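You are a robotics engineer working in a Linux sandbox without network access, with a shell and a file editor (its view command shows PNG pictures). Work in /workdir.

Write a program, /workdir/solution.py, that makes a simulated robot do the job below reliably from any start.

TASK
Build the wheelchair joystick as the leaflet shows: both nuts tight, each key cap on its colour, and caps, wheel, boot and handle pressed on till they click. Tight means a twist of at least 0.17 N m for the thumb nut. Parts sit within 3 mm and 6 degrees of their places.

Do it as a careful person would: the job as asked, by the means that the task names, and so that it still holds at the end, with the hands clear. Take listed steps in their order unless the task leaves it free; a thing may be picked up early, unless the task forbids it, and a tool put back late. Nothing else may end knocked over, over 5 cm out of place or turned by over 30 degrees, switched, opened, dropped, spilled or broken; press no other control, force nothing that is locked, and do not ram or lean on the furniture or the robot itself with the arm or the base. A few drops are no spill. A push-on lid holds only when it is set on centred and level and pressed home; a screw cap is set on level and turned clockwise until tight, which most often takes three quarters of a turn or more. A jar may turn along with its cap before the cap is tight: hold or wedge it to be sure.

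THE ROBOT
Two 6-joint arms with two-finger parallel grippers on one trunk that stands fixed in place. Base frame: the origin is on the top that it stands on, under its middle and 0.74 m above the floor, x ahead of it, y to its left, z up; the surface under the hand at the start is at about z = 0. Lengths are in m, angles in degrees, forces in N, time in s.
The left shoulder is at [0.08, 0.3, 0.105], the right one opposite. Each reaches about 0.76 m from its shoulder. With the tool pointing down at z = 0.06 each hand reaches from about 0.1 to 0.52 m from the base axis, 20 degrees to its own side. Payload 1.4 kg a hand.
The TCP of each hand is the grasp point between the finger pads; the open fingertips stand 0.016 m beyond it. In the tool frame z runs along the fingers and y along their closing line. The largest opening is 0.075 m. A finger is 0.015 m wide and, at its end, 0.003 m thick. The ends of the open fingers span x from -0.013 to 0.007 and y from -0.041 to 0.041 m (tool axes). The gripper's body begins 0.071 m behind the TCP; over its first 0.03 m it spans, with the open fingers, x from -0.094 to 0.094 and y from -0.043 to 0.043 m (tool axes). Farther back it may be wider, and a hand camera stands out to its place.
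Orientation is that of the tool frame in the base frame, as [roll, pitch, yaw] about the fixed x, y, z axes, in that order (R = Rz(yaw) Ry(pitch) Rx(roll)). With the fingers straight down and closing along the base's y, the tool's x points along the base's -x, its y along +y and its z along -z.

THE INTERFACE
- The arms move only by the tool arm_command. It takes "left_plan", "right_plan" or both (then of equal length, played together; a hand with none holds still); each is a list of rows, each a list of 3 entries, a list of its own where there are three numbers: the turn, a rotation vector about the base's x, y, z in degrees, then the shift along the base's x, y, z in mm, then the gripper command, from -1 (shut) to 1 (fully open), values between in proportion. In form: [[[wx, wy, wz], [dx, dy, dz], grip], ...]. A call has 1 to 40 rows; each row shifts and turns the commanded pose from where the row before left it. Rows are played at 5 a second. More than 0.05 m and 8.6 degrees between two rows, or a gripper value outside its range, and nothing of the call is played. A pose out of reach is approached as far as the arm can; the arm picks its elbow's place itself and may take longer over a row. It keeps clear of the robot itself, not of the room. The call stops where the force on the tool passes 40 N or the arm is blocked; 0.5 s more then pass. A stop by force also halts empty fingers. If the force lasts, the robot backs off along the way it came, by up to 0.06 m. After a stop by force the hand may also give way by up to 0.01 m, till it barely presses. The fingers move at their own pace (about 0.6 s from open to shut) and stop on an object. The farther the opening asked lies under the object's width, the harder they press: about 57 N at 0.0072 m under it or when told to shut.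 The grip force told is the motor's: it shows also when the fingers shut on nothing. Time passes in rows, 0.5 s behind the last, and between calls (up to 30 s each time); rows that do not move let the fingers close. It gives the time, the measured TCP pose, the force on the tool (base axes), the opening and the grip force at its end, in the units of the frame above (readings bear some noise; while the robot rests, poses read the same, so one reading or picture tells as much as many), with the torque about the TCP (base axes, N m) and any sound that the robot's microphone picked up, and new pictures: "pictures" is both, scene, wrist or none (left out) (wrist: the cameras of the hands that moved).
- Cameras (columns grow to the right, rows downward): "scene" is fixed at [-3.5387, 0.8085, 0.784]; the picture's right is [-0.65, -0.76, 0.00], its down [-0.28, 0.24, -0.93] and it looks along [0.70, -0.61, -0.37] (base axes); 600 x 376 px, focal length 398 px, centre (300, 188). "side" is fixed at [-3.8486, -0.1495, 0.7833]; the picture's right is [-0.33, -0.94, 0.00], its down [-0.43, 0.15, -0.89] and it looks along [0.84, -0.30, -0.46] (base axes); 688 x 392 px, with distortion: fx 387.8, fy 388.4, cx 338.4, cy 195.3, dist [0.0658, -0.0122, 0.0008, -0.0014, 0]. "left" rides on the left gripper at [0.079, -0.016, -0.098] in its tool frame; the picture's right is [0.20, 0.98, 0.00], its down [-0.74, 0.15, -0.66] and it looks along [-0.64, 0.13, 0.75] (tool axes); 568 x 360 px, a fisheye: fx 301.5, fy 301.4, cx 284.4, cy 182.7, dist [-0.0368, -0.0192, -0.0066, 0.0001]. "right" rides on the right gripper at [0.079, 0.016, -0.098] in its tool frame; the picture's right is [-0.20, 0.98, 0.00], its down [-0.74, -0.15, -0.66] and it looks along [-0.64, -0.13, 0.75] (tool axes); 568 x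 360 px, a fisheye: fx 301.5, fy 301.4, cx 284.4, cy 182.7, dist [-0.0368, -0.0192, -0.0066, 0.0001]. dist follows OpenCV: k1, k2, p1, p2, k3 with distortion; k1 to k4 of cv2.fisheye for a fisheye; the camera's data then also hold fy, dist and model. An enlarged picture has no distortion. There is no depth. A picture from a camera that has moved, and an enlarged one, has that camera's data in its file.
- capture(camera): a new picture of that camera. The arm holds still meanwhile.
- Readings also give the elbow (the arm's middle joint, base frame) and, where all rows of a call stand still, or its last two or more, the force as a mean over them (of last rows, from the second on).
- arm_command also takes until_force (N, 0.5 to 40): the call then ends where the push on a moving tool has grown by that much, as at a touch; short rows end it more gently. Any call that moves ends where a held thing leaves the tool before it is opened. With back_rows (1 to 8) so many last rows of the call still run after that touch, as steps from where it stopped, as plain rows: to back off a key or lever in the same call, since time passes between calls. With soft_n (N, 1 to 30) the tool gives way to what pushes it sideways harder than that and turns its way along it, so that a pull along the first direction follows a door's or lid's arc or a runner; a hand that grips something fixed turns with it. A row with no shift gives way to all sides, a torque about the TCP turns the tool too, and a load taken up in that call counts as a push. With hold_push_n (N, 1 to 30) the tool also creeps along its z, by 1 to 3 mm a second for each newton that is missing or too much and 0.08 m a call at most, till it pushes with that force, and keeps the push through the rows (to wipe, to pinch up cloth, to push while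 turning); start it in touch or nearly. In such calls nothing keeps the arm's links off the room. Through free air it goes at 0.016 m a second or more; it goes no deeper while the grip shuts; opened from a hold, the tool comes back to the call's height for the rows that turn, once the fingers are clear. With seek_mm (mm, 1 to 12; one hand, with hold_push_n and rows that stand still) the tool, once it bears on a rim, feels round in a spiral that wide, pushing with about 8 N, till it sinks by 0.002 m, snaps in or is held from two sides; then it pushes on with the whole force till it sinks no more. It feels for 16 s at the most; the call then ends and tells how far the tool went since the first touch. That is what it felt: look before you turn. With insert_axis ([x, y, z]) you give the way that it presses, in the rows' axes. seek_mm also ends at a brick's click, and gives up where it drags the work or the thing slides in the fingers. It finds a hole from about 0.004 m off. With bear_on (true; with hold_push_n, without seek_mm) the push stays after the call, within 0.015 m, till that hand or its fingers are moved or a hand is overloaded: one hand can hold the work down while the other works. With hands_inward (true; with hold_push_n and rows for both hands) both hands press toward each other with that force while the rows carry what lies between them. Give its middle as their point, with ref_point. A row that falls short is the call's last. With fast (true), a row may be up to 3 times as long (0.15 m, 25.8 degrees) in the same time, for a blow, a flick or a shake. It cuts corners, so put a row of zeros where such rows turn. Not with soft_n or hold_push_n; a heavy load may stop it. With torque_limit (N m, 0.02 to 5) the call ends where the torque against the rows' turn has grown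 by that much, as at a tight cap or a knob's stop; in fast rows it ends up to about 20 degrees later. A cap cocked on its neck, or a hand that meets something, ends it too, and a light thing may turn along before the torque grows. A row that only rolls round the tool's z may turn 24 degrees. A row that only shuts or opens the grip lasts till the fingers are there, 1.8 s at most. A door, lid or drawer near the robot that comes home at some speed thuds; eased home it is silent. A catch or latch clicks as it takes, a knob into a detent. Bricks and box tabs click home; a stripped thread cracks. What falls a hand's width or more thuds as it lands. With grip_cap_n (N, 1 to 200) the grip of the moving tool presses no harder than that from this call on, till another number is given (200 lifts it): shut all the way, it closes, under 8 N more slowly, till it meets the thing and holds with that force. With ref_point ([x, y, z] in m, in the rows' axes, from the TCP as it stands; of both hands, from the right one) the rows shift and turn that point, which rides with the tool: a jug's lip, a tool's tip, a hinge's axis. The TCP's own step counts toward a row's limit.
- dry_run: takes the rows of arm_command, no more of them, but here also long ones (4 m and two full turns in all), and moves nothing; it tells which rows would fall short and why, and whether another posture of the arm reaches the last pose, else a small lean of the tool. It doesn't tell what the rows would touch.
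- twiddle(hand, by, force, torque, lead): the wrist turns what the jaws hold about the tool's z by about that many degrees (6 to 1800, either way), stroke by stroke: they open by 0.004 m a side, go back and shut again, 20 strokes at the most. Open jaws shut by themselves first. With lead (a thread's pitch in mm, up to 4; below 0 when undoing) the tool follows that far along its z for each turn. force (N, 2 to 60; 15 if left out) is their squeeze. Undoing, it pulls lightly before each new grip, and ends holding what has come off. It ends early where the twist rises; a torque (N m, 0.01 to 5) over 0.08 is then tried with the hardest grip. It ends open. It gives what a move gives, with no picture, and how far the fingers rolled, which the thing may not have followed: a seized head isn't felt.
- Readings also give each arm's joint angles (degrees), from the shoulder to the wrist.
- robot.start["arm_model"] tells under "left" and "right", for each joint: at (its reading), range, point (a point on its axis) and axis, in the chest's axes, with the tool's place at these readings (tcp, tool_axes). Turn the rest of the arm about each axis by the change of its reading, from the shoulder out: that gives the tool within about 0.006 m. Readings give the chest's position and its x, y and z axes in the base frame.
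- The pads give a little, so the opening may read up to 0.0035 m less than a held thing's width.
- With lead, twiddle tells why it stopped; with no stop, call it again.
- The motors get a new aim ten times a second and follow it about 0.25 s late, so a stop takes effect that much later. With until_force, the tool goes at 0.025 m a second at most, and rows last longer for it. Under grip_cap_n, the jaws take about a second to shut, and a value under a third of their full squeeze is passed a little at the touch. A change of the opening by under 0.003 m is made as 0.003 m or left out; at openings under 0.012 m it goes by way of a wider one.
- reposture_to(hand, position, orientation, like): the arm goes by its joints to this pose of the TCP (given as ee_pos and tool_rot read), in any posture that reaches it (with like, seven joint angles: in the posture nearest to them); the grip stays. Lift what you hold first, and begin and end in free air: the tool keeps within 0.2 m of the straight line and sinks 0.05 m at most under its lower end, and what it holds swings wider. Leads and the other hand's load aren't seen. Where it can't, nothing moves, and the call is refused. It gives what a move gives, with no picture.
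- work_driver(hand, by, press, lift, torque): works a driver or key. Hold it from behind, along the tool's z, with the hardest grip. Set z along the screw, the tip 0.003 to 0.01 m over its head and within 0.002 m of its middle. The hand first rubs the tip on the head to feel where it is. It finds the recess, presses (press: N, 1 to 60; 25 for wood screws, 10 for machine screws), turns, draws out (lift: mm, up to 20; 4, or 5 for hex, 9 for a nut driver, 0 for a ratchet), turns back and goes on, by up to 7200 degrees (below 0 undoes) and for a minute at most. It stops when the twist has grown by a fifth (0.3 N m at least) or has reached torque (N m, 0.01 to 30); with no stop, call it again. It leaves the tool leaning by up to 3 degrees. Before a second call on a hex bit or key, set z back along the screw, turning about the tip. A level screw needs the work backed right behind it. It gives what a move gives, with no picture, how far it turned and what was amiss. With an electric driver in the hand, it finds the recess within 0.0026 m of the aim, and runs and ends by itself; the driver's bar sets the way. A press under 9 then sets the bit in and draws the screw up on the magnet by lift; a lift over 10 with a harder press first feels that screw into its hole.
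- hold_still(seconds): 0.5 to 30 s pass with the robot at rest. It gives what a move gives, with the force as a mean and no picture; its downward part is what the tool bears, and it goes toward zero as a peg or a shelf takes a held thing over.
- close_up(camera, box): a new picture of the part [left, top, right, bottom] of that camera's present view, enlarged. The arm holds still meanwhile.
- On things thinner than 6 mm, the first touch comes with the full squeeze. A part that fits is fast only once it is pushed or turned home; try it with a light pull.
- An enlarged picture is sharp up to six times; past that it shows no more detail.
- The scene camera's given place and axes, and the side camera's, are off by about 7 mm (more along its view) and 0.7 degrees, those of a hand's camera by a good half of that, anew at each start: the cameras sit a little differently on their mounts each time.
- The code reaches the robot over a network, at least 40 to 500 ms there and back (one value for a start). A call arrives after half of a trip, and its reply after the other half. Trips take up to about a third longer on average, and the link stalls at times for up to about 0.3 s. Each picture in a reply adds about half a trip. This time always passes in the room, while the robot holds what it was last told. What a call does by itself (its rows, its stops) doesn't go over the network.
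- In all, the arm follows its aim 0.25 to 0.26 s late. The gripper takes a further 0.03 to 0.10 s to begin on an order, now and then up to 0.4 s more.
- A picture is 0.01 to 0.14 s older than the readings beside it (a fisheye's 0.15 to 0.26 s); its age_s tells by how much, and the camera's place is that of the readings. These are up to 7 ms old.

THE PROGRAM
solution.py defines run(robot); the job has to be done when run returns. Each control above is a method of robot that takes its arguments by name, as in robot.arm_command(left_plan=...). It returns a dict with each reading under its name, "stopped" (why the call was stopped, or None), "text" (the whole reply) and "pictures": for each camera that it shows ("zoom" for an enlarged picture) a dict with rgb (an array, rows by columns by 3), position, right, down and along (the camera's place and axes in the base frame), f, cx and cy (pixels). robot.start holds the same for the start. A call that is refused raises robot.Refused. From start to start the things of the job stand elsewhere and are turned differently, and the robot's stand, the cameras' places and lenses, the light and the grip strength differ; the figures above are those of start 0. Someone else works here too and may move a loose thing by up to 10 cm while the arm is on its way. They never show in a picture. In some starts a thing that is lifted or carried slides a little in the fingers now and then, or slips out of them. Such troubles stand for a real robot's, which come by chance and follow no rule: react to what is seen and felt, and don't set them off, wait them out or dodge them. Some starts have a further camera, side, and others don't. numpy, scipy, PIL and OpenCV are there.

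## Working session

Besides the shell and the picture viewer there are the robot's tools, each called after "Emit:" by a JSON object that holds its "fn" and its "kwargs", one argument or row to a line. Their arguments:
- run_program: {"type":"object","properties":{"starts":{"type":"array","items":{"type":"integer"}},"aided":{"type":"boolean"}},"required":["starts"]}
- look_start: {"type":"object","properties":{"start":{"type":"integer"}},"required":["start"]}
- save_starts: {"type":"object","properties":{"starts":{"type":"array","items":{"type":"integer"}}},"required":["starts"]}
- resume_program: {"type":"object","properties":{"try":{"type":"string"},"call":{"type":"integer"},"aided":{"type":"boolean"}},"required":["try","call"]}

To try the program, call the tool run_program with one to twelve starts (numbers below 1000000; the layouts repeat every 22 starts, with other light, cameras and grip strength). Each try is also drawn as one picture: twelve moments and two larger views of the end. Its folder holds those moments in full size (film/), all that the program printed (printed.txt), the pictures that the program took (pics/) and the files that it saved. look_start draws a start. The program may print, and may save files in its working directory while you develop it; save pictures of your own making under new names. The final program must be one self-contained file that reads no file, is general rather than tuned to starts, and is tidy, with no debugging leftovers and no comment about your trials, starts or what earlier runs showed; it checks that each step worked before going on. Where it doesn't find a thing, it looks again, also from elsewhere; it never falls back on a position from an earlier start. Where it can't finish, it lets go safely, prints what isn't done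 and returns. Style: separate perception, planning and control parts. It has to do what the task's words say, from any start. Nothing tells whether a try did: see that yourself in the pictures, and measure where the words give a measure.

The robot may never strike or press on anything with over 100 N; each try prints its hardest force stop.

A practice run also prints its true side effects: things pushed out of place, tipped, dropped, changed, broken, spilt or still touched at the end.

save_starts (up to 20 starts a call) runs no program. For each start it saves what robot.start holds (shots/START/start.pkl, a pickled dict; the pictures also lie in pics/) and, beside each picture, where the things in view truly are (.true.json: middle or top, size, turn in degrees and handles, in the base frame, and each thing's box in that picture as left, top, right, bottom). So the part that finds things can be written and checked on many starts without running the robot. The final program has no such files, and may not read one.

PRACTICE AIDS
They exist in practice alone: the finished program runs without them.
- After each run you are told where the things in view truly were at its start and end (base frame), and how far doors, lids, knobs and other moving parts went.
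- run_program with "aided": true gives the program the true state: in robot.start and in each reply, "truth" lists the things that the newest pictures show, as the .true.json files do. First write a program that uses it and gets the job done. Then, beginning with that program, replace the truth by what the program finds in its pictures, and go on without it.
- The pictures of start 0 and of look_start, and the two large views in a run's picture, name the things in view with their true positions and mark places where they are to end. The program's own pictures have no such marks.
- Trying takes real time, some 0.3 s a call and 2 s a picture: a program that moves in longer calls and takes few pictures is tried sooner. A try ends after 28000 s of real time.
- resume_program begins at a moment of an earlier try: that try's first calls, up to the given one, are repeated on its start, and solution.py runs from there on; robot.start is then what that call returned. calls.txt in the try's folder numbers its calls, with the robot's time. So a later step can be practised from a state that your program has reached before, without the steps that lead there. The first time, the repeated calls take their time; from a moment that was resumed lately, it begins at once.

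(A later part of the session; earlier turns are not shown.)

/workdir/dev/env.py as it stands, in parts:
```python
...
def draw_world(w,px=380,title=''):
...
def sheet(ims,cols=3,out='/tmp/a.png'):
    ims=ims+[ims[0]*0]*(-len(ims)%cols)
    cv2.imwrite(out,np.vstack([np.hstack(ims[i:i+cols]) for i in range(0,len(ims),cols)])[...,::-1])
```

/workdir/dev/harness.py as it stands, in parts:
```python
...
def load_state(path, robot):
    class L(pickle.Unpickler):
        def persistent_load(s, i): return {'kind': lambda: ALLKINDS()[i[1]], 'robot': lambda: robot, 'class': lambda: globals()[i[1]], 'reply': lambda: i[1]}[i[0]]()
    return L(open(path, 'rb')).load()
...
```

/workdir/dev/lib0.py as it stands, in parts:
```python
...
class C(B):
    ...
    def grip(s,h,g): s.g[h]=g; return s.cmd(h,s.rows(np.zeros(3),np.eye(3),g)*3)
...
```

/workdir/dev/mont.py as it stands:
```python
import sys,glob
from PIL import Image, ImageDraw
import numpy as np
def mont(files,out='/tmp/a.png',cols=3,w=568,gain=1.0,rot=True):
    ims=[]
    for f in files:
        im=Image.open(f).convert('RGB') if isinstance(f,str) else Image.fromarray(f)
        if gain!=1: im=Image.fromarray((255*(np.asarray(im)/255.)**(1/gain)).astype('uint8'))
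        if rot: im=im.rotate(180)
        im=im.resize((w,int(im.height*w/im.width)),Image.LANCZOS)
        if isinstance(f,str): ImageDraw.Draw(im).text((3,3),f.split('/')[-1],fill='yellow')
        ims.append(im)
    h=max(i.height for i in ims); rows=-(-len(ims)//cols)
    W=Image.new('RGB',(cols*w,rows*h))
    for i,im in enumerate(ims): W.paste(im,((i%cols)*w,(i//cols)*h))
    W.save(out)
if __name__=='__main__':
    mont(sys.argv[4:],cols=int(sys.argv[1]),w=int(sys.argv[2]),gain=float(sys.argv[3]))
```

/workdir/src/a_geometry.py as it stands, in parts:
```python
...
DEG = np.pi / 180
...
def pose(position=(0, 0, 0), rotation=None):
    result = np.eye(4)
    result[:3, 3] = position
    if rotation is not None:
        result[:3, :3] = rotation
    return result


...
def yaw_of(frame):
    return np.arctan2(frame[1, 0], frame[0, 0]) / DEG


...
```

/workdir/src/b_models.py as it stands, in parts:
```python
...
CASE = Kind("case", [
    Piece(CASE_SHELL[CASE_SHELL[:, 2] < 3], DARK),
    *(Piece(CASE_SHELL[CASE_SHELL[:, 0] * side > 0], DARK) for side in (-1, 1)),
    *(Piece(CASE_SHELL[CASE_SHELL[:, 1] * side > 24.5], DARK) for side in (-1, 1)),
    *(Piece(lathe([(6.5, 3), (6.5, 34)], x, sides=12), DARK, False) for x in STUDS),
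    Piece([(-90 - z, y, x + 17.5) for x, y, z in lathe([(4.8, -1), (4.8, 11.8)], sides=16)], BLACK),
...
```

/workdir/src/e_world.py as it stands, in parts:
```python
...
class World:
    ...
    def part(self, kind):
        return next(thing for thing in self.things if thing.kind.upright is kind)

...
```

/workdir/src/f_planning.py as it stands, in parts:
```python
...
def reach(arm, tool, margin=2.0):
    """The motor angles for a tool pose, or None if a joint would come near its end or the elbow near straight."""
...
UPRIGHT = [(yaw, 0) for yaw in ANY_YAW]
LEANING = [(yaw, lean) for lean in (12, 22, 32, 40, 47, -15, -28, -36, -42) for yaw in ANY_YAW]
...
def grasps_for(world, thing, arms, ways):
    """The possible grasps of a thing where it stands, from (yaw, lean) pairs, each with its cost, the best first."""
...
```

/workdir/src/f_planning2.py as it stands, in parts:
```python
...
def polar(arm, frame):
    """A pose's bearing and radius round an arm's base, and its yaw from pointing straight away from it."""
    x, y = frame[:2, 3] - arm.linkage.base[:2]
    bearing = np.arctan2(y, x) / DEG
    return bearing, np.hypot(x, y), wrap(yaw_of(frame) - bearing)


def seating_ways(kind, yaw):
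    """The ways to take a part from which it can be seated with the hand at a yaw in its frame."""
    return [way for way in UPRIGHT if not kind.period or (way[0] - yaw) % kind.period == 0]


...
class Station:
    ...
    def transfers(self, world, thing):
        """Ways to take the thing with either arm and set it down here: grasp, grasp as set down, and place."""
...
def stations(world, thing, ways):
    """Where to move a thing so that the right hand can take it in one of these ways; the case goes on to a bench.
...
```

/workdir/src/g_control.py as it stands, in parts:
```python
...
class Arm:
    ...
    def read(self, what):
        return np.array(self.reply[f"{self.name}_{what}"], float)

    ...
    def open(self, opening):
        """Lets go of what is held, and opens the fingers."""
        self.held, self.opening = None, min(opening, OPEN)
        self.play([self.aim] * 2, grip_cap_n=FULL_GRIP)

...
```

```bash
cd /workdir; cat src/c_pictures.py src/b_arm_model.py
```

```text
# ======================================================================================================================
# Perception: pictures, and fitting a model's outline to them
# ======================================================================================================================

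OPPONENT = np.array([[1, 1, 1], [4.5, -4.5, 0], [-2.25, -2.25, 4.5]], np.float32) / 3


class Picture:
    """A hand camera's picture. Its camera pose is the best known one; 'told' is the one from the motors."""

    def __init__(self, data):
        self.rgb = data["rgb"]
        self.size = np.array(self.rgb.shape[1::-1])
        self.focal = np.array([data["f"], data.get("fy", data["f"])])
        self.middle = np.array([data["cx"], data["cy"]]) - 0.5
        self.fisheye = np.r_[data["dist"][::-1], 1] if data.get("model") == "fisheye" else None
        self.told = pose(data["position"], square_up(np.array([data["right"], data["down"], data["along"]]).T))
        self.camera = self.told
        self.calibration = self.table_colour = self.told_tool = self.opening = self.load = None

    def colours(self):
        """Brightness, redness and blueness relative to the table top."""
        return (self.rgb / self.table_colour).astype(np.float32) @ OPPONENT.T

    @property
    def tool(self):
        return self.camera @ inverse(self.calibration.mount)

    @property
    def hand(self):
        return hand_model(round(self.opening / MM)), self.tool

    @property
    def riders(self):
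        """The hand, and what it holds."""
        return [self.hand] + ([(self.load[0], self.tool @ self.load[1])] if self.load else [])

    def table_top(self):
        """Which pixels show bare table, by its hue. Patches of shadow on a wall come near it, but not on average."""
        brightness, redness, blueness = cv2.split(cv2.blur(self.colours, (5, 5)))
        mask = (brightness > 0.4) & (np.abs(redness) < 0.1 * brightness)
        mask &= (blueness < 0.07 * brightness) & (blueness > -0.15 * brightness)
        patch = cv2.connectedComponents(mask.astype(np.uint8))[1]
        return mask & (np.bincount(patch.ravel(), (blueness - 0.035 * brightness).ravel()) < 0)[patch]

    def pixels(self, points):
        local = apply(inverse(self.camera), np.atleast_2d(points))
        off = np.maximum(np.hypot(local[:, 0], local[:, 1]), 1e-12)
        angle = np.minimum(np.arctan2(off, local[:, 2]), 1.35)
        radius = np.tan(angle) if self.fisheye is None else angle * np.polyval(self.fisheye, angle ** 2)
        return local[:, :2] * (radius / off)[:, None] * self.focal + self.middle

    def local_rays(self, pixels):
        flat = (np.atleast_2d(pixels) - self.middle) / self.focal
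        radius = np.maximum(np.hypot(flat[:, 0], flat[:, 1]), 1e-12)
        angle = np.arctan(radius)
        if self.fisheye is not None:
            for _ in range(8):
                angle = np.minimum(radius / np.polyval(self.fisheye, angle ** 2), 1.35)
        return np.c_[flat * (np.sin(angle) / radius)[:, None], np.cos(angle)]

    def rays(self, pixels):
        return self.local_rays(pixels) @ self.camera[:3, :3].T

    def on_level(self, pixels, height):
        """Where the pixels' rays meet a level plane."""
        rays = self.rays(pixels)
        return self.camera[:3, 3] + rays * (height - self.camera[2, 3]) / np.minimum(rays[:, 2:], -1e-3)

    def inside(self, pixels, margin=2.0):
        result = np.all((pixels > margin) & (pixels < self.size - 1 - margin), axis=1)
        if self.fisheye is not None:
            result &= np.linalg.norm((pixels - self.middle) / self.focal, axis=1) < 0.9
        return result

    def sample(self, pixels):
        grid = np.asarray(pixels, np.float32).reshape(len(pixels), -1, 2)
        values = cv2.remap(self.colours, grid, None, cv2.INTER_LINEAR, borderMode=cv2.BORDER_REPLICATE)
        return values.reshape(*np.shape(pixels)[:-1], 3)

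    def scale_at(self, point):
        """Pixels per metre at a point."""
        return self.focal[0] / np.linalg.norm(point - self.camera[:3, 3])


def first_hits(scene, eye, rays):
    """For each ray: the distance, the colour and the identity of the first piece that it meets, or of the table."""
    depth = np.full(len(rays), np.inf)
    colour = np.tile(TABLE, (len(rays), 1))
    identity = np.zeros(len(rays), np.int64)
    for pieces, frame in scene:
        local_eye, local_rays = apply(inverse(frame), eye), rays @ frame[:3, :3]
        for piece in pieces:
            reach = piece.hit(local_eye, local_rays)
            nearer = reach < depth
            depth[nearer], colour[nearer], identity[nearer] = reach[nearer], piece.colour, id(piece)
    return depth, colour, identity


def visible_outline(picture, pieces, frame, others, spacing=4.0):
    """Outline points that can be seen: place, direction, outward picture normal and expected colour step."""
    eye = picture.camera[:3, 3]
    rows = []
    for piece in (piece for piece in pieces if piece.traced):
        starts, ends = (apply(frame, corners) for corners in piece.outline(apply(inverse(frame), eye)))
        lengths = np.linalg.norm(picture.pixels(ends) - picture.pixels(starts), axis=1)
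        bounds = np.cumsum(np.minimum(lengths, 2000))
        marks = np.arange(spacing / 2, bounds[-1] if len(bounds) else 0, spacing)
        if len(marks):
            edge = np.searchsorted(bounds, marks)
            share = (bounds[edge] - marks) / np.minimum(lengths, 2000)[edge]
            rows.append((starts[edge] + share[:, None] * (ends - starts)[edge], unit(ends - starts)[edge],
                         np.tile(apply(frame, piece.centre), (len(marks), 1)),
                         np.tile(piece.colour, (len(marks), 1))))
    if not rows:
        return (np.zeros((0, 3)),) * 4
    points, directions, centres, own = (np.concatenate(column) for column in zip(*rows))
    keep = picture.inside(picture.pixels(points), 4)
    points, directions, centres, own = points[keep], directions[keep], centres[keep], own[keep]
    outward = unit(np.cross(directions, points - eye))
    outward *= np.sign(np.sum(outward * (points - centres), axis=1))[:, None]
    reach = np.linalg.norm(points - eye, axis=1)
    margin = np.maximum(1.5 * reach / picture.focal[0], 0.5 * MM)[:, None]
    scene = [(pieces, frame)] + list(others)
    depth_in, colour_in, _ = first_hits(scene, eye, unit(points - outward * margin - eye))
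    depth_out, colour_out, _ = first_hits(scene, eye, unit(points + outward * margin - eye))
    step = (colour_out - own) @ OPPONENT.T
    seen = (np.abs(colour_in - own).sum(1) < 0.2) & (np.linalg.norm(step, axis=1) > 0.17)
    seen &= (depth_in > reach - 8 * MM) & (depth_out > reach - 2.5 * margin[:, 0])
    return points[seen], directions[seen], outward[seen], step[seen]


def find_edges(picture, points, directions, outward, steps, search):
    """Looks across the outline for the expected colour step. Gives the edge's rays and which were found."""
    pixels = picture.pixels(points)
    along = unit(picture.pixels(points + directions * 1e-4) - pixels)
    normal = along[:, ::-1] * (1, -1)
    normal *= np.sign(np.sum(normal * (picture.pixels(points + outward * 1e-4) - pixels), axis=1))[:, None]
    span = max(search * picture.scale_at(points.mean(0)), 2.5)
    pitch = max(0.5, span / 30)
    offsets = np.arange(-span - 3, span + 3 + pitch, pitch)
    lines = pixels[:, None] + normal[:, None] * offsets[:, None]
    colours = sum(picture.sample(lines + along[:, None] * side) for side in (-1.3, 0, 1.3)) / 3
    profile = np.einsum("nkc,nc->nk", colours, steps / np.sum(steps ** 2, axis=1, keepdims=True))
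    blur = max(0.9, 0.13 * MM * picture.scale_at(points.mean(0)), pitch) / pitch
    slope = gaussian_filter1d(profile, blur, axis=1, order=1, mode="nearest") * blur * 2.5
    peaks = (slope[:, 1:-1] >= slope[:, :-2]) & (slope[:, 1:-1] > slope[:, 2:]) & (np.abs(offsets[1:-1]) <= span)
    merit = np.where(peaks, np.minimum(slope[:, 1:-1], 0.6) * (1 - 0.5 * (offsets[1:-1] / span) ** 2), 0)
    best, rows = merit.argmax(1) + 1, np.arange(len(points))
    before, top, after = slope[rows, best - 1], slope[rows, best], slope[rows, best + 1]
    offset = offsets[best] + pitch * np.clip((after - before) / np.maximum(4 * top - 2 * before - 2 * after, 1e-9),
                                             -0.5, 0.5)
    return picture.rays(pixels + normal * offset[:, None]), merit.max(1) > 0.11


class Fit:
    """A fitted pose, and how much of its visible outline lies on edges.

    support is that share for the whole outline, and weakest for those stretches that face the worst supported way.
    """

    def __init__(self, frame, length=0.0, support=0.0, weakest=0.0):
        self.pose, self.length, self.support, self.weakest = frame, length, support, weakest

    @property
    def merit(self):
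        """The length of outline that lies on edges, less that which does not."""
        return self.length * (2 - 1 / max(self.support, 0.01))

    def good(self, support=0.5, length=15 * MM):
        return self.support >= support and self.length >= length and self.weakest >= support / 2


def fit_outline(pictures, pieces, prior, spread, others=(), searches=(4 * MM, 2 * MM, 1 * MM, 0.6 * MM), axes=None):
    """Moves a model from its prior pose till its outline lies on the pictures' edges.

    spread holds the prior's deviations: three turns in degrees and three shifts in millimetres, along axes.
    """
    basis = np.kron(np.eye(2), np.eye(3) if axes is None else axes[:3, :3])
    stiffness = basis @ np.diag((np.array(spread, float) * np.repeat([DEG, MM], 3)) ** -2) @ basis.T
    frame, fit = prior, Fit(prior)
    ways = np.array([(np.cos(angle), np.sin(angle), 0) for angle in np.arange(0, np.pi, np.pi / 12)])
    for search in searches:
        rows, expected, facing = [], 0.0, np.full(len(ways), 1e-9)
        for picture in pictures:
            points, directions, outward, steps = visible_outline(picture, pieces, frame, others)
            if len(points) >= 4:
                rays, found = find_edges(picture, points, directions, outward, steps, search)
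                eye = picture.camera[:3, 3]
                pixel = np.linalg.norm(points - eye, axis=1) / picture.focal[0]
                expected += pixel.sum()
                facing += pixel @ (outward @ ways.T) ** 2
                rows.append(np.c_[apply(inverse(frame), points), unit(np.cross(directions, rays)),
                                  np.tile(eye, (len(points), 1)), pixel][found])
        if sum(map(len, rows)) < 4:
            return Fit(frame)
        local, normals, eyes, pixel = np.split(np.concatenate(rows), [3, 6, 9], axis=1)
        pixel = pixel[:, 0]
        noise = 0.08 * MM + 0.3 * pixel
        for width in (1.0, 0.6, 0.35, 0.25, 0.2):
            points = apply(frame, local)
            errors = np.sum((points - eyes) * normals, axis=1)
            slopes = np.c_[np.cross(points - frame[:3, 3], normals), normals]
            share = 1 / (1 + (errors / np.maximum(search * width, 1.3 * noise)) ** 2) ** 2
            weights = share * np.minimum(4 * pixel / (4 * MM), 0.5) / noise ** 2
            information = slopes.T @ (slopes * weights[:, None])
            pull = slopes.T @ (weights * errors) + stiffness @ step_between(prior, frame)
            frame = nudge(frame, -np.linalg.solve(information + stiffness, pull))
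        met = pixel * (np.abs(errors) < 0.25 * MM + 0.7 * pixel)
        fit = Fit(frame, 4 * met.sum(), met.sum() / expected, np.min(met @ (normals @ ways.T) ** 2 / facing))
    return fit


DOWN = pose(rotation=np.diag([-1.0, 1.0, -1.0]))


class Linkage:
    """An arm's joints: base turn, shoulder, elbow, wrist pitch, wrist sway and roll, all in radians."""

    BORNE = np.array([12.0, 9.0, 6.0, 9.0]) * (np.arange(4) >= np.c_[[0, 0, 1, 2, 3, 3]])

    def __init__(self, model, chest):
        point, axis = np.array(model["point"]) + chest, np.array(model["axis"])
        tool = pose(np.array(model["tcp"]) + chest, square_up(np.array(model["tool_axes"]).T))
        self.base = np.array([point[0, 0], point[0, 1], point[1, 2]])
        self.shoulder = np.linalg.norm(point[1] - self.base)
        self.upper, self.fore = np.linalg.norm(point[3] - point[1]), np.linalg.norm(point[4] - point[3])
        self.crank = (model["at"][1] + model["at"][3]) * DEG - np.arccos((point[4, 2] - point[3, 2]) / self.fore)
        along = unit(np.cross(axis[4], axis[5]))
        drop = along * ((point[5] - point[4]) @ along)
        self.drop = np.linalg.norm(drop)
        self.wrist = apply(inverse(tool), point[4] + drop) * (1, 0, 1)
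        limits = np.array(model["range"])[[0, 1, 3, 4, 5, 6]]
        limits[0] = np.sort(limits[0] * np.sign(axis[0, 2]))
        limits[4] -= 90
        self.limits = limits * DEG

    def joints(self, angles):
        """The tool's pose, and a point on and the direction of each joint's axis."""
        heading = turn((0, 0, angles[0]))
        pitches = np.cumsum(angles[1:4]) - (0, self.crank, 0)
        links = np.c_[np.sin(pitches), np.zeros(3), np.cos(pitches)] * [[self.upper], [self.fore], [self.drop]]
        points = self.base + np.cumsum(np.r_[[(0, 0, 0), (self.shoulder, 0, 0)], links, [(0, 0, 0)]], 0) @ heading.T
        pitched = heading @ turn((0, pitches[2] - np.pi, 0))
        rotation = pitched @ turn((angles[4], 0, 0)) @ DOWN[:3, :3] @ turn((0, 0, angles[5]))
        axes = np.array([(0, 0, 1), heading[:, 1], heading[:, 1], heading[:, 1], pitched[:, 0], rotation[:, 2]])
        return pose(points[5] - rotation @ self.wrist, rotation), points, axes

    def tool(self, angles):
        return self.joints(angles)[0]

    def angles(self, tool):
        """The joint angles for a tool pose, or None if it is too far away. Joint limits are not heeded."""
        wrist = apply(tool, self.wrist) - self.base
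        heading = np.arctan2(wrist[1], wrist[0])
        local = turn((0, 0, -heading)) @ tool[:3, :3]
        sway, pitch = np.arcsin(np.clip(local[1, 2], -1, 1)), np.arctan2(-local[0, 2], -local[2, 2])
        roll = np.arctan2(local[1, 0], local[1, 1])
        out = np.hypot(wrist[0], wrist[1]) - self.shoulder + self.drop * np.sin(pitch)
        up = wrist[2] + self.drop * np.cos(pitch)
        cosine = (out ** 2 + up ** 2 - self.upper ** 2 - self.fore ** 2) / (2 * self.upper * self.fore)
        if abs(cosine) > 0.995:
            return None
        bend = np.arccos(cosine)
        shoulder = np.arctan2(out, up) - np.arctan2(self.fore * np.sin(bend), self.upper + self.fore * cosine)
        return np.array([heading, shoulder, bend + self.crank, pitch + np.pi - shoulder - bend - self.crank, sway, roll])

    def loads(self, angles):
        """A rough measure of the weight that each joint bears, in N m."""
        tool, points, axes = self.joints(angles)
        centres = np.r_[(points[1:4] + points[2:5]) / 2, [apply(tool, (-0.035, 0, -0.12))]]
        moments = self.BORNE @ centres - self.BORNE.sum(1, keepdims=True) * points
        return axes[:, 1] * moments[:, 0] - axes[:, 0] * moments[:, 1]


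class Calibration:
    """How an arm truly stands for given motor readings: joint offsets, sag, the lean of its foot, the camera's seat."""

    GIVE = 1 / np.array([80.0, 80.0, 80.0, 10.0, 10.0, 10.0])
    SAG = np.array([0.0, 0.04, 0.13, 0.43, 1.35, 0.0]) * DEG
    SPREAD = np.r_[np.full(6, 2.5 * DEG), np.array([0.001, 0.03, 0.06, 0.15, 0.3, 0.001]) * DEG,
                   np.repeat([0.3 * DEG, 1.5 * MM], 3)]
    SHARED_SPREAD = np.r_[np.zeros(12), 1.5 * DEG, 1.5 * DEG, 0, 0, 0, 5 * MM]

    def __init__(self, linkage, mount):
        self.linkage = linkage
        self.told_mount = self.mount = self.seen_mount = mount
        self.mount_information = np.diag(np.repeat([0.4 * DEG, 4 * MM], 3) ** -2)
        self.values, self.foot = np.zeros(18), np.eye(4)
        self.table_colour = None

    def adjust(self, step):
        self.values, self.mount = self.values + step[:18], nudge(self.mount, step[18:])
        self.foot = nudge(np.eye(4), self.values[12:])

    def error(self, angles):
        return self.values[:6] + (self.SAG + self.values[6:12]) * self.linkage.loads(angles)

    def true_tool(self, angles):
        return self.foot @ self.linkage.tool(angles + self.error(angles))

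    def motor_angles(self, tool):
        """The motor angles that bring the true tool to a pose, or None."""
        angles = self.linkage.angles(inverse(self.foot) @ tool)
        return None if angles is None else angles - self.error(angles - self.values[:6])

    def pushing(self, angles, force):
        """The motor angles to aim for so that the tool stays where it is and presses with a force vector."""
        tool, points, axes = self.linkage.joints(angles)
        return angles + np.cross(axes, tool[:3, 3] - points) @ force * (self.GIVE + self.SAG + self.values[6:12])

    def angles_of(self, picture):
        return self.linkage.angles(picture.told @ inverse(self.told_mount))

    def place(self, picture):
        picture.camera = self.true_tool(self.angles_of(picture)) @ self.mount

    def camera_slopes(self, angles, play):
        """The camera's pose, and how it moves with the values and with its seat."""
        tool, points, axes = self.linkage.joints(angles + self.error(angles) + play)
        camera = tool @ self.mount
        joints = np.c_[axes, np.cross(axes, camera[:3, 3] - points)].T
        return self.foot @ camera, np.c_[joints, joints * self.linkage.loads(angles), carried(camera[:3, 3]),
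                                         np.kron(np.eye(2), tool[:3, :3])]
```

```bash
cd /workdir; cat dev/env.py; cat dev/mk.sh; cat dev/sh.sh; ls runs/034_start3; tail -30 runs/034_start3/log.txt | cut -c1-260
```

```text
import os
os.environ['OMP_NUM_THREADS']=os.environ['OPENBLAS_NUM_THREADS']='1'
import glob,pickle,sys,time,json
for _f in sorted(glob.glob('/workdir/src/*.py')): exec(compile(open(_f).read(),_f,'exec'))
exec(open('/workdir/dev/harness.py').read())
exec(open('/workdir/dev/mont.py').read().split('if __name__')[0]); exec(open('/workdir/dev/plot.py').read())
np.set_printoptions(precision=2,suppress=True,linewidth=200)
def toolpose(r,h): return pose(r[h+'_ee_pos'],Rotation.from_euler('xyz',r[h+'_tool_rot'],degrees=True).as_matrix())
def rectify(pic,frame,xr,yr,ppm=6,grid=10,gain=1.8):
    xs=np.arange(xr[0],xr[1],1/ppm); ys=np.arange(yr[1],yr[0],-1/ppm); X,Y=np.meshgrid(xs,ys)
    uv=pic.pixels(apply(frame,np.c_[X.ravel(),Y.ravel(),0*X.ravel()]*MM)).reshape(*X.shape,2).astype('float32')
    im=cv2.remap(pic.rgb,uv,None,cv2.INTER_CUBIC); im=(255*(im/255.)**(1/gain)).astype('uint8'); o=im.copy()
    for x in np.arange(np.ceil(xr[0]/grid)*grid,xr[1],grid):
        u=int(round((x-xr[0])*ppm)); cv2.line(o,(u,0),(u,9999),(0,255,255),1); cv2.putText(im,f'{x:.0f}',(u+1,10),0,0.33,(255,255,0))
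    for y in np.arange(np.ceil(yr[0]/grid)*grid,yr[1],grid):
        u=int(round((yr[1]-y)*ppm)); cv2.line(o,(0,u),(9999,u),(0,255,255),1); cv2.putText(im,f'{y:.0f}',(0,u-1),0,0.33,(255,255,0))
    return cv2.addWeighted(im,0.75,o,0.25,0)
def states(folder): return sorted(glob.glob(folder+'/state_*.pkl'),key=lambda p:int(p.split('_')[-1][:-4]))
def state_before(folder,n): return load_state([p for p in states(folder) if int(p.split('_')[-1][:-4])<=n][-1],None)
def pics_at(folder,ns,job=None):
    """pictures of the given calls, placed with the run's calibration"""
    out={}; first=int(open(folder+'/log.txt').readline().split(']')[0][1:]); first=0 if first<5 else first
    for n,(name,k,r) in enumerate(calls(folder),first):
        if n in ns:
            job=job or state_before(folder,max(ns)); arm=getattr(job,k['camera']); p=Picture(list(r['pictures'].values())[0])
            arm.reply=dict(last); arm.reply.update(r)
            p.calibration,p.opening,p.told_tool=arm.calibration,arm.width,arm.told; arm.calibration.place(p); weigh_light(p); p.truth=r.get('truth'); out[n]=p
        if name in('arm_command','start'): last={a:b for a,b in r.items() if a!='pictures'}
        if n>=max(ns): break
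    return out
def looks(folder,pattern):
    import re
    return [int(m[1]) for l in open(folder+'/log.txt') for m in [re.match(r'\[(\d+)\]\s+'+pattern,l)] if m]

def survey_pics(folder):
    f=states(folder)[0]; job=load_state(f,None); n=int(f.split('_')[-1][:-4])
    ns=[i for i,(name,k,r) in zip(range(n+1),calls(folder)) if name=='capture']
    return job,list(pics_at(folder,ns,job).values())
SURVEYS={int(d.split('start')[1]):d for d in sorted(glob.glob('/workdir/runs/03[02]_*'))}
def survey_state(s):
    job=load_state(states(SURVEYS[s])[0],None); w=job.world
    if s==17: c=w.part(CASE); c.pose=c.pose@about('z',180)
    for t in w.things:
        if t.lost and s==5: t.pose=shift(*(w.part(BOOT).pose[:3,3]+turn((0,0,-1.09*DEG))@np.array([0.244-0.267,-0.339+0.396,0]))); t.lost=False
    return job
def draw_world(w,px=380,title=''):
    im=np.full((int(0.82*px),int(1.5*px),3),90,'uint8')
    P=lambda p:np.int32(np.c_[(0.65-np.atleast_2d(p)[:,1])*px,(0.76-np.atleast_2d(p)[:,0])*px])
    q=P(w.places[w.bare]); q=q[(q[:,0]>=0)&(q[:,0]<im.shape[1])&(q[:,1]>=0)&(q[:,1]<im.shape[0])]; im[q[:,1],q[:,0]]=235
    for pcs,f in w.fixtures:
        for pc in pcs: cv2.polylines(im,[cv2.convexHull(P(apply(f,pc.points)))],True,(255,0,255))
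    for a in w.arms:
        for r in (0.165,0.43): cv2.circle(im,tuple(P(a.linkage.base)[0]),int(r*px),(170,170,255))
    for t in w.things:
        for pc in t.kind.pieces: cv2.fillConvexPoly(im,cv2.convexHull(P(apply(t.pose,pc.points))),tuple(float(v) for v in np.clip(pc.colour*170,0,255)))
    cv2.putText(im,title,(3,18),0,0.7,(255,0,0),2)
    return im
def sheet(ims,cols=3,out='/tmp/a.png'):
    ims=ims+[ims[0]*0]*(-len(ims)%cols)
    cv2.imwrite(out,np.vstack([np.hstack(ims[i:i+cols]) for i in range(0,len(ims),cols)])[...,::-1])
# usage: mk.sh RESUME COUNT
cd /workdir; (echo "RESUME, COUNT = ${1:-None}, ${2:-99}"; cat dev/x_full.py) > /tmp/x.py; python3 build.py /tmp/x.py
# usage: sh.sh RUN FROM TO WIDTH [pattern to drop]
cd /workdir; d=runs/$1; [ -d $d ] || d=$(ls -d runs/$1* | tail -1); awk -v a=${2:-0} -v b=${3:-99999} '{n=substr($1,2)+0; if ($1 !~ /^\[[0-9]+\]$/ || (n>=a && n<=b)) print}' $d/log.txt | sed 's/ reply t=[0-9.]* / /; s/stop=None//; s/{.head pan, tilt.: [^]]*]}//; s/  */ /g; s/\[ /[/g' | grep -v -E "dry every|target ball|^ *File |job.persist|~~~|raise Setback|run_path" | grep -v -E "${5:-zzzz}" | cut -c1-${4:-200}
calls.pkl
calls.txt
film
film.png
log.txt
pics
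printed.txt
solution.py
state_136.pkl
[227] right reply t=583.6 z=149.5 lag=[ 0.05  0.1  -0.05 -1.23  0.07 -0.5 ] F=[ 0.1  0.4 -0.3] Tz=[ 0.   -0.01  0.  ] w=68 gf=0.1 stop=None 
[228] dry every row is in reach
[229] right reply t=589.5 z=136.5 lag=[-0.11 -0.04  0.03 -0.93 -0.59  1.49] F=[ 0.2 -0.3  1.4] Tz=[-0.01  0.04  0.04] w=75 gf=0.0 stop=None 
[231] dry every row is in reach
[232] right reply t=595.4 z=220.9 lag=[-0.06  0.14 -0.24 -1.5  -1.84  0.9 ] F=[ 1.  -0.5  0.8] Tz=[ 0.    0.02 -0.02] w=75 gf=0.0 stop=None 
[234] dry every row is in reach
[235] right reply t=600.2 z=141.2 lag=[ 0.1  -0.12 -0.11 -1.31  0.36  1.21] F=[-0.9 -0.3  0.1] Tz=[ 0.07  0.03 -0.03] w=75 gf=0.0 stop=None 
[237] dry every row is in reach
[238] right reply t=606.6 z=136.7 lag=[-0.12  0.02 -0.11 -0.95 -0.1   1.76] F=[-0.7  0.2  0.9] Tz=[-0.01  0.   -0.02] w=75 gf=0.1 stop=None 
[240] dry every row is in reach
[241] right reply t=612.5 z=220.5 lag=[-0.01 -0.07  0.19 -0.62 -0.69  0.46] F=[-1.6 -0.9  0.3] Tz=[0.04 0.07 0.  ] w=75 gf=0.1 stop=None 
[243] dry every row is in reach
[244] right reply t=617.4 z=141.1 lag=[-0.03  0.41 -0.1  -0.94 -0.38  1.14] F=[0.7 0.3 0. ] Tz=[ 0.01 -0.02  0.  ] w=75 gf=0.0 stop=None 
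[245]    review lying handle [ 0.23 -0.01  0.11  0.11  0.16 -0.15] 0.978 0.978
[245]    review green cap [ 0.01 -0.02 -2.91  0.02 -0.05 -0.05] 1.000 1.000
[246] dry right hand would fall short: row 23 (row 23: the arm would meet the robot's body; short by 0.061 m and 0.0 degrees; no clear posture reaches the last pose from here; it does with the tool turned by [0
[247] dry right hand would fall short: row 22, 23 (row 22: the arm would meet the robot's body; short by 0.01 m and 0.0 degrees; no clear posture reaches the last pose from here; it does with the tool turned by
[248] dry right hand would fall short: row 23 (row 23: the arm would meet the robot's body; short by 0.061 m and 0.0 degrees; no clear posture reaches the last pose from here; it does with the tool turned by [0
[248] SETBACK the case cannot be brought within reach
[248] Traceback (most recent call last):
  File "solution.py", line 2465, in run
    job.persist(left[0]); job.done.append(left.pop(0).kind.name); rel(job)
    ~~~~~~~~~~~^^^^^^^^^
  File "solution.py", line 2122, in persist
    raise Setback(f"the {step.kind.name} could not be fitted")
<run_path>.Setback: the circuit board could not be fitted

[249] right reply t=632.2 z=149.2 lag=[-0.03  0.41 -0.1  -1.15 -0.07 -0.75] F=[-0.3  1.1 -1.3] Tz=[-0.03  0.01 -0.01] w=68 gf=0.1 stop=None 
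[250] dry every row is in reach
[251] right reply t=636.0 z=162.0 lag=[-0.11 -0.09 -0.07  0.08 -1.51  2.01] F=[ 0.3 -1.3  1. ] Tz=[0.02 0.01 0.02] w=68 gf=0.1 stop=None 
```

```bash
cd /workdir; for s in 0 1 2 3 5 8 9 10 11 12 14 18; do echo "== $s"; grep -E "twists" runs/034_start$s/log.txt | cut -c1-200; done
```

```text
== 0
[430]    twists [-0.03  0.11  0.18  0.25  0.25  0.33]
[664]    twists [-0.02  0.14  0.18  0.18  0.25  0.24  0.26]
== 1
[458]    twists [0.01 0.11 0.2  0.2  0.25 0.33]
[745]    twists [0.   0.11 0.18 0.16 0.24 0.3 ]
== 2
[676]    twists [-0.03  0.07  0.16  0.21  0.23  0.27  0.33]
[818]    twists [-0.03  0.16  0.15  0.23  0.13  0.16  0.25  0.27  0.36]
== 3
== 5
[450]    twists [0.05 0.16 0.24 0.21 0.27 0.26 0.31]
[723]    twists [0.   0.14 0.21 0.25 0.23 0.3 ]
== 8
== 9
[402]    twists [0.03 0.14 0.15 0.19 0.27 0.27 0.35]
[555]    twists [-0.03  0.1   0.13  0.15  0.19  0.22  0.28  0.32]
== 10
[402]    twists [-0.03  0.17  0.14  0.25  0.19  0.27  0.26  0.34]
[560]    twists [0.03 0.11 0.21 0.21 0.27 0.31]
== 11
[415]    twists [0.02 0.15 0.18 0.22 0.24 0.29 0.34]
[565]    twists [0.   0.16 0.14 0.25 0.26 0.31]
== 12
[722]    twists [-0.01  0.12  0.13  0.2   0.22  0.29  0.35]
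[887]    twists [-0.02  0.13  0.17  0.18  0.25  0.18  0.2   0.28  0.36]
== 14
[623]    twists [-0.03  0.12  0.18  0.24  0.22  0.37]
[760]    twists [-0.03  0.14  0.13  0.21  0.26  0.26  0.33]
== 18
[452]    twists [0.05 0.14 0.25 0.25 0.27 0.31]
[628]    twists [-0.01  0.18  0.17  0.2   0.24  0.28  0.32]
```

```bash
cd /workdir; sed -n '/^\[136\]/,/^\[141\]/p' runs/034_start3/log.txt | cut -c1-420 | head -20; cat > /tmp/t.py <<'E'
exec(open('/workdir/dev/env.py').read())
job=load_state('/workdir/runs/034_start3/state_136.pkl',None); w=job.world
case=w.part(CASE)
print(polar(job.right,case.pose), case.pose[:3,3], yaw_of(case.pose))
for ways in (UPRIGHT,LEANING):
  for arm in w.arms:
    for c,g in grasps_for(w,case,[arm],ways)[:20]: print(arm.name,round(c,2),g.yaw,g.lean,g.grip.tips,g.opening, (case.pose@g.tool)[:3,3], reach(arm,case.pose@g.tool)/DEG)
for st in stations(w,case,seating_ways(CASE,0)):
    print('station',len(st.places))
    for g,s,p in st.transfers(w,case): print('  ',g.arm.name,g.yaw,g.lean,g.grip.tips,p[:3,3],yaw_of(p))
sheet([draw_world(w,600)],1)
E
python3 /tmp/t.py
```

```text
[136] left reply t=362.9 z=161.1 lag=[ 0.13 -0.07  0.11  0.64  0.43  1.12] F=[ 0.3 -0.1  0.9] Tz=[ 0.02  0.01 -0.01] w=75 gf=0.0 stop=None 
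[136] found [('cover', array([363.62,  97.42,   0.11]), False), ('case', array([ 169.24, -204.97,   -0.22]), False), ('circuit board', array([ 277.14, -160.29,    0.06]), False), ('stick unit', array([ 354.37, -329.2 ,    0.57]), False), ('lying handle', array([ 126.05, -461.07,   -0.  ]), False), ('rubber boot', array([387.2 , -66.57,   0.1 ]), False), ('thumb nut', array([ 378.42, -386.11,   -0.05]), False), ('thum
[136] STATE state_136.pkl
[137] dry right hand would fall short: row 23 (row 23: the arm would meet the robot's body; short by 0.061 m and 0.0 degrees; no clear posture reaches the last pose from here; it does with the tool turned by [0
[138] dry right hand would fall short: row 22, 23 (row 22: the arm would meet the robot's body; short by 0.01 m and 0.0 degrees; no clear posture reaches the last pose from here; it does with the tool turned by
[139] dry right hand would fall short: row 23 (row 23: the arm would meet the robot's body; short by 0.061 m and 0.0 degrees; no clear posture reaches the last pose from here; it does with the tool turned by [0
[139] SETBACK the case cannot be brought within reach
[140] dry every row is in reach
[141] right reply t=400.2 z=137.2 lag=[-0.07  0.19  0.23 -0.83 -2.41  2.21] F=[-0.5 -0.5  0.6] Tz=[0.01 0.   0.04] w=75 gf=0.0 stop=None 
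(np.float64(40.990729520381926), np.float64(0.14471814644136005), np.float64(-128.91844018214118)) [ 0.17 -0.2  -0.  ] -87.92771066175925
right 0.1 180 0 [0.   0.   0.01] 0.075 [ 0.17 -0.2   0.03] [ 51.13 -17.31 141.88  55.86  -0.55 -40.76]
right 0.38 180 0 [-0.03  0.    0.01] 0.075 [ 0.17 -0.18  0.03] [ 55.81 -12.43 138.35  54.45  -0.52 -36.07]
right 0.73 180 0 [0.03 0.   0.01] 0.075 [ 0.17 -0.23  0.03] [ 45.33 -22.07 144.91  57.66  -0.6  -46.56]
right 0.96 180 0 [-0.04  0.    0.01] 0.075 [ 0.17 -0.16  0.03] [ 58.93  -8.52 135.19  53.65  -0.5  -32.96]
right 1.36 180 0 [0.04 0.   0.01] 0.075 [ 0.17 -0.25  0.03] [ 39.7  -25.67 146.94  59.29  -0.65 -52.19]
right 1.55 0 0 [0.   0.   0.01] 0.075 [ 0.17 -0.2   0.03] [ 23.98 -32.02 150.01  62.68  -0.63 112.09]
right 2.09 0 0 [0.03 0.   0.01] 0.075 [ 0.17 -0.23  0.03] [ 12.67 -34.21 150.94  64.02  -0.75 100.78]
right 2.25 0 0 [0.   0.   0.01] 0.068 [ 0.17 -0.2   0.03] [ 23.98 -32.02 150.01  62.68  -0.63 112.09]
right 2.77 0 0 [0.03 0.   0.01] 0.068 [ 0.17 -0.23  0.03] [ 12.67 -34.21 150.94  64.02  -0.75 100.78]
right 3.54 0 0 [0.04 0.   0.01] 0.068 [ 0.17 -0.25  0.03] [  2.89 -34.88 151.22  64.45  -0.87  91.01]
right 0.62 180 12 [0.   0.   0.01] 0.075 [ 0.17 -0.21  0.03] [ 41.86 -27.69 146.57  53.71   8.56 -49.32]
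right 0.66 180 -15 [0.   0.   0.01] 0.075 [ 0.17 -0.2   0.03] [ 58.85  -3.04 134.87  61.34  -8.61 -32.29]
right 0.89 180 12 [-0.03  0.    0.01] 0.075 [ 0.17 -0.18  0.03] [ 48.33 -23.27 144.22  50.58   7.67 -42.83]
right 0.95 180 -15 [-0.03  0.    0.01] 0.075 [ 0.17 -0.18  0.03] [ 62.13   1.71 130.12  61.7   -7.85 -29.07]
right 1.08 180 22 [0.   0.   0.01] 0.075 [ 0.17 -0.21  0.03] [ 31.46 -34.26 149.94  53.38  18.36 -58.41]
right 1.16 180 -28 [0.   0.   0.01] 0.075 [ 0.17 -0.2   0.03] [ 63.18   9.69 128.64  67.22 -13.49 -26.13]
right 1.27 180 12 [0.03 0.   0.01] 0.075 [ 0.17 -0.23  0.03] [ 33.87 -31.47 148.33  57.18   9.49 -57.39]
right 1.28 180 -15 [0.03 0.   0.01] 0.075 [ 0.17 -0.23  0.03] [ 54.85  -7.89 139.2   61.32  -9.5  -36.23]
right 1.33 180 22 [-0.03  0.    0.01] 0.075 [ 0.17 -0.18  0.03] [ 39.9  -31.03 148.72  48.58  16.56 -49.71]
right 1.45 180 -28 [-0.03  0.    0.01] 0.075 [ 0.17 -0.18  0.03] [ 65.75  14.11 123.04  68.86 -12.38 -23.77]
right 1.47 180 12 [-0.04  0.    0.01] 0.075 [ 0.17 -0.16  0.03] [ 52.59 -19.48 141.94  48.43   7.02 -38.57]
right 1.54 180 -15 [-0.04  0.    0.01] 0.075 [ 0.17 -0.16  0.03] [ 64.35   5.45 126.05  62.25  -7.32 -26.9 ]
right 1.57 180 32 [0.   0.   0.01] 0.075 [ 0.17 -0.21  0.03] [ 18.72 -37.34 152.62  54.81  29.8  -70.23]
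right 1.77 180 -28 [0.03 0.   0.01] 0.075 [ 0.17 -0.23  0.03] [ 60.11   5.19 133.88  65.86 -14.81 -28.99]
right 1.78 180 32 [-0.03  0.    0.01] 0.075 [ 0.17 -0.19  0.03] [ 29.26 -36.51 152.68  48.01  27.43 -58.41]
right 1.8 0 -15 [0.   0.   0.01] 0.075 [ 0.17 -0.21  0.03] [  3.35 -33.78 154.57  59.5   14.26  91.53]
right 1.89 180 22 [-0.04  0.    0.01] 0.075 [ 0.17 -0.16  0.03] [ 45.5  -27.76 147.27  45.08  15.15 -44.05]
right 1.89 180 -15 [0.04 0.   0.01] 0.075 [ 0.17 -0.25  0.03] [ 51.   -11.82 142.36  61.53 -10.32 -40.04]
right 2.17 180 40 [-0.03  0.    0.01] 0.075 [ 0.17 -0.19  0.03] [ 19.42 -38.13 155.31  48.85  37.15 -67.38]
right 2.24 0 -15 [-0.03  0.    0.01] 0.075 [ 0.17 -0.18  0.03] [ 15.49 -34.02 154.66  56.34  13.95 104.09]
left 0.88 0 22 [0.   0.   0.01] 0.075 [ 0.17 -0.2   0.03] [-78.48  46.68  59.43  49.01  -2.88   7.84]
left 1.18 0 22 [-0.03  0.    0.01] 0.075 [ 0.17 -0.18  0.03] [-77.9   39.94  71.18  44.09  -3.09   8.39]
left 1.28 0 32 [0.   0.   0.01] 0.075 [ 0.17 -0.2   0.03] [-77.76  36.35  80.06  28.85  -4.9    7.44]
left 1.38 0 12 [-0.04  0.    0.01] 0.075 [ 0.17 -0.16  0.03] [-78.17  46.36  59.01  59.75  -1.14   8.86]
left 1.58 0 32 [-0.03  0.    0.01] 0.075 [ 0.17 -0.17  0.03] [-77.1   30.95  88.82  25.6   -5.25   8.01]
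left 1.6 0 40 [0.   0.   0.01] 0.075 [ 0.17 -0.2   0.03] [-77.16  30.56  93.09  13.69  -6.55   6.84]
left 1.78 0 22 [-0.04  0.    0.01] 0.075 [ 0.17 -0.16  0.03] [-77.38  35.2   79.11  40.99  -3.28   8.87]
left 1.88 0 32 [0.03 0.   0.01] 0.075 [ 0.17 -0.22  0.03] [-78.36  42.26  70.    32.88  -4.59   6.93]
left 1.9 0 40 [-0.03  0.    0.01] 0.075 [ 0.17 -0.17  0.03] [-76.42  25.65 100.72  11.1   -7.01   7.42]
left 2.18 0 32 [-0.04  0.    0.01] 0.075 [ 0.17 -0.15  0.03] [-76.51  26.87  95.17  23.43  -5.56   8.52]
left 2.2 0 40 [0.03 0.   0.01] 0.075 [ 0.17 -0.22  0.03] [-77.82  35.71  84.69  16.81  -6.12   6.33]
left 2.5 0 40 [-0.04  0.    0.01] 0.075 [ 0.17 -0.15  0.03] [-75.77  21.84 106.39   9.37  -7.43   7.94]
left 2.62 0 32 [0.04 0.   0.01] 0.075 [ 0.17 -0.24  0.03] [-78.8   47.64  60.49  36.93  -4.36   6.55]
left 2.8 0 40 [0.04 0.   0.01] 0.075 [ 0.17 -0.24  0.03] [-78.3   40.12  77.22  19.78  -5.82   5.95]
station 172
   right 0 0 [0.   0.   0.01] [ 0.32 -0.47  0.  ] -33.0
   right 0 0 [0.03 0.   0.01] [ 0.32 -0.47  0.  ] -33.0
   right 0 0 [0.   0.   0.01] [ 0.32 -0.47  0.  ] -33.0
```

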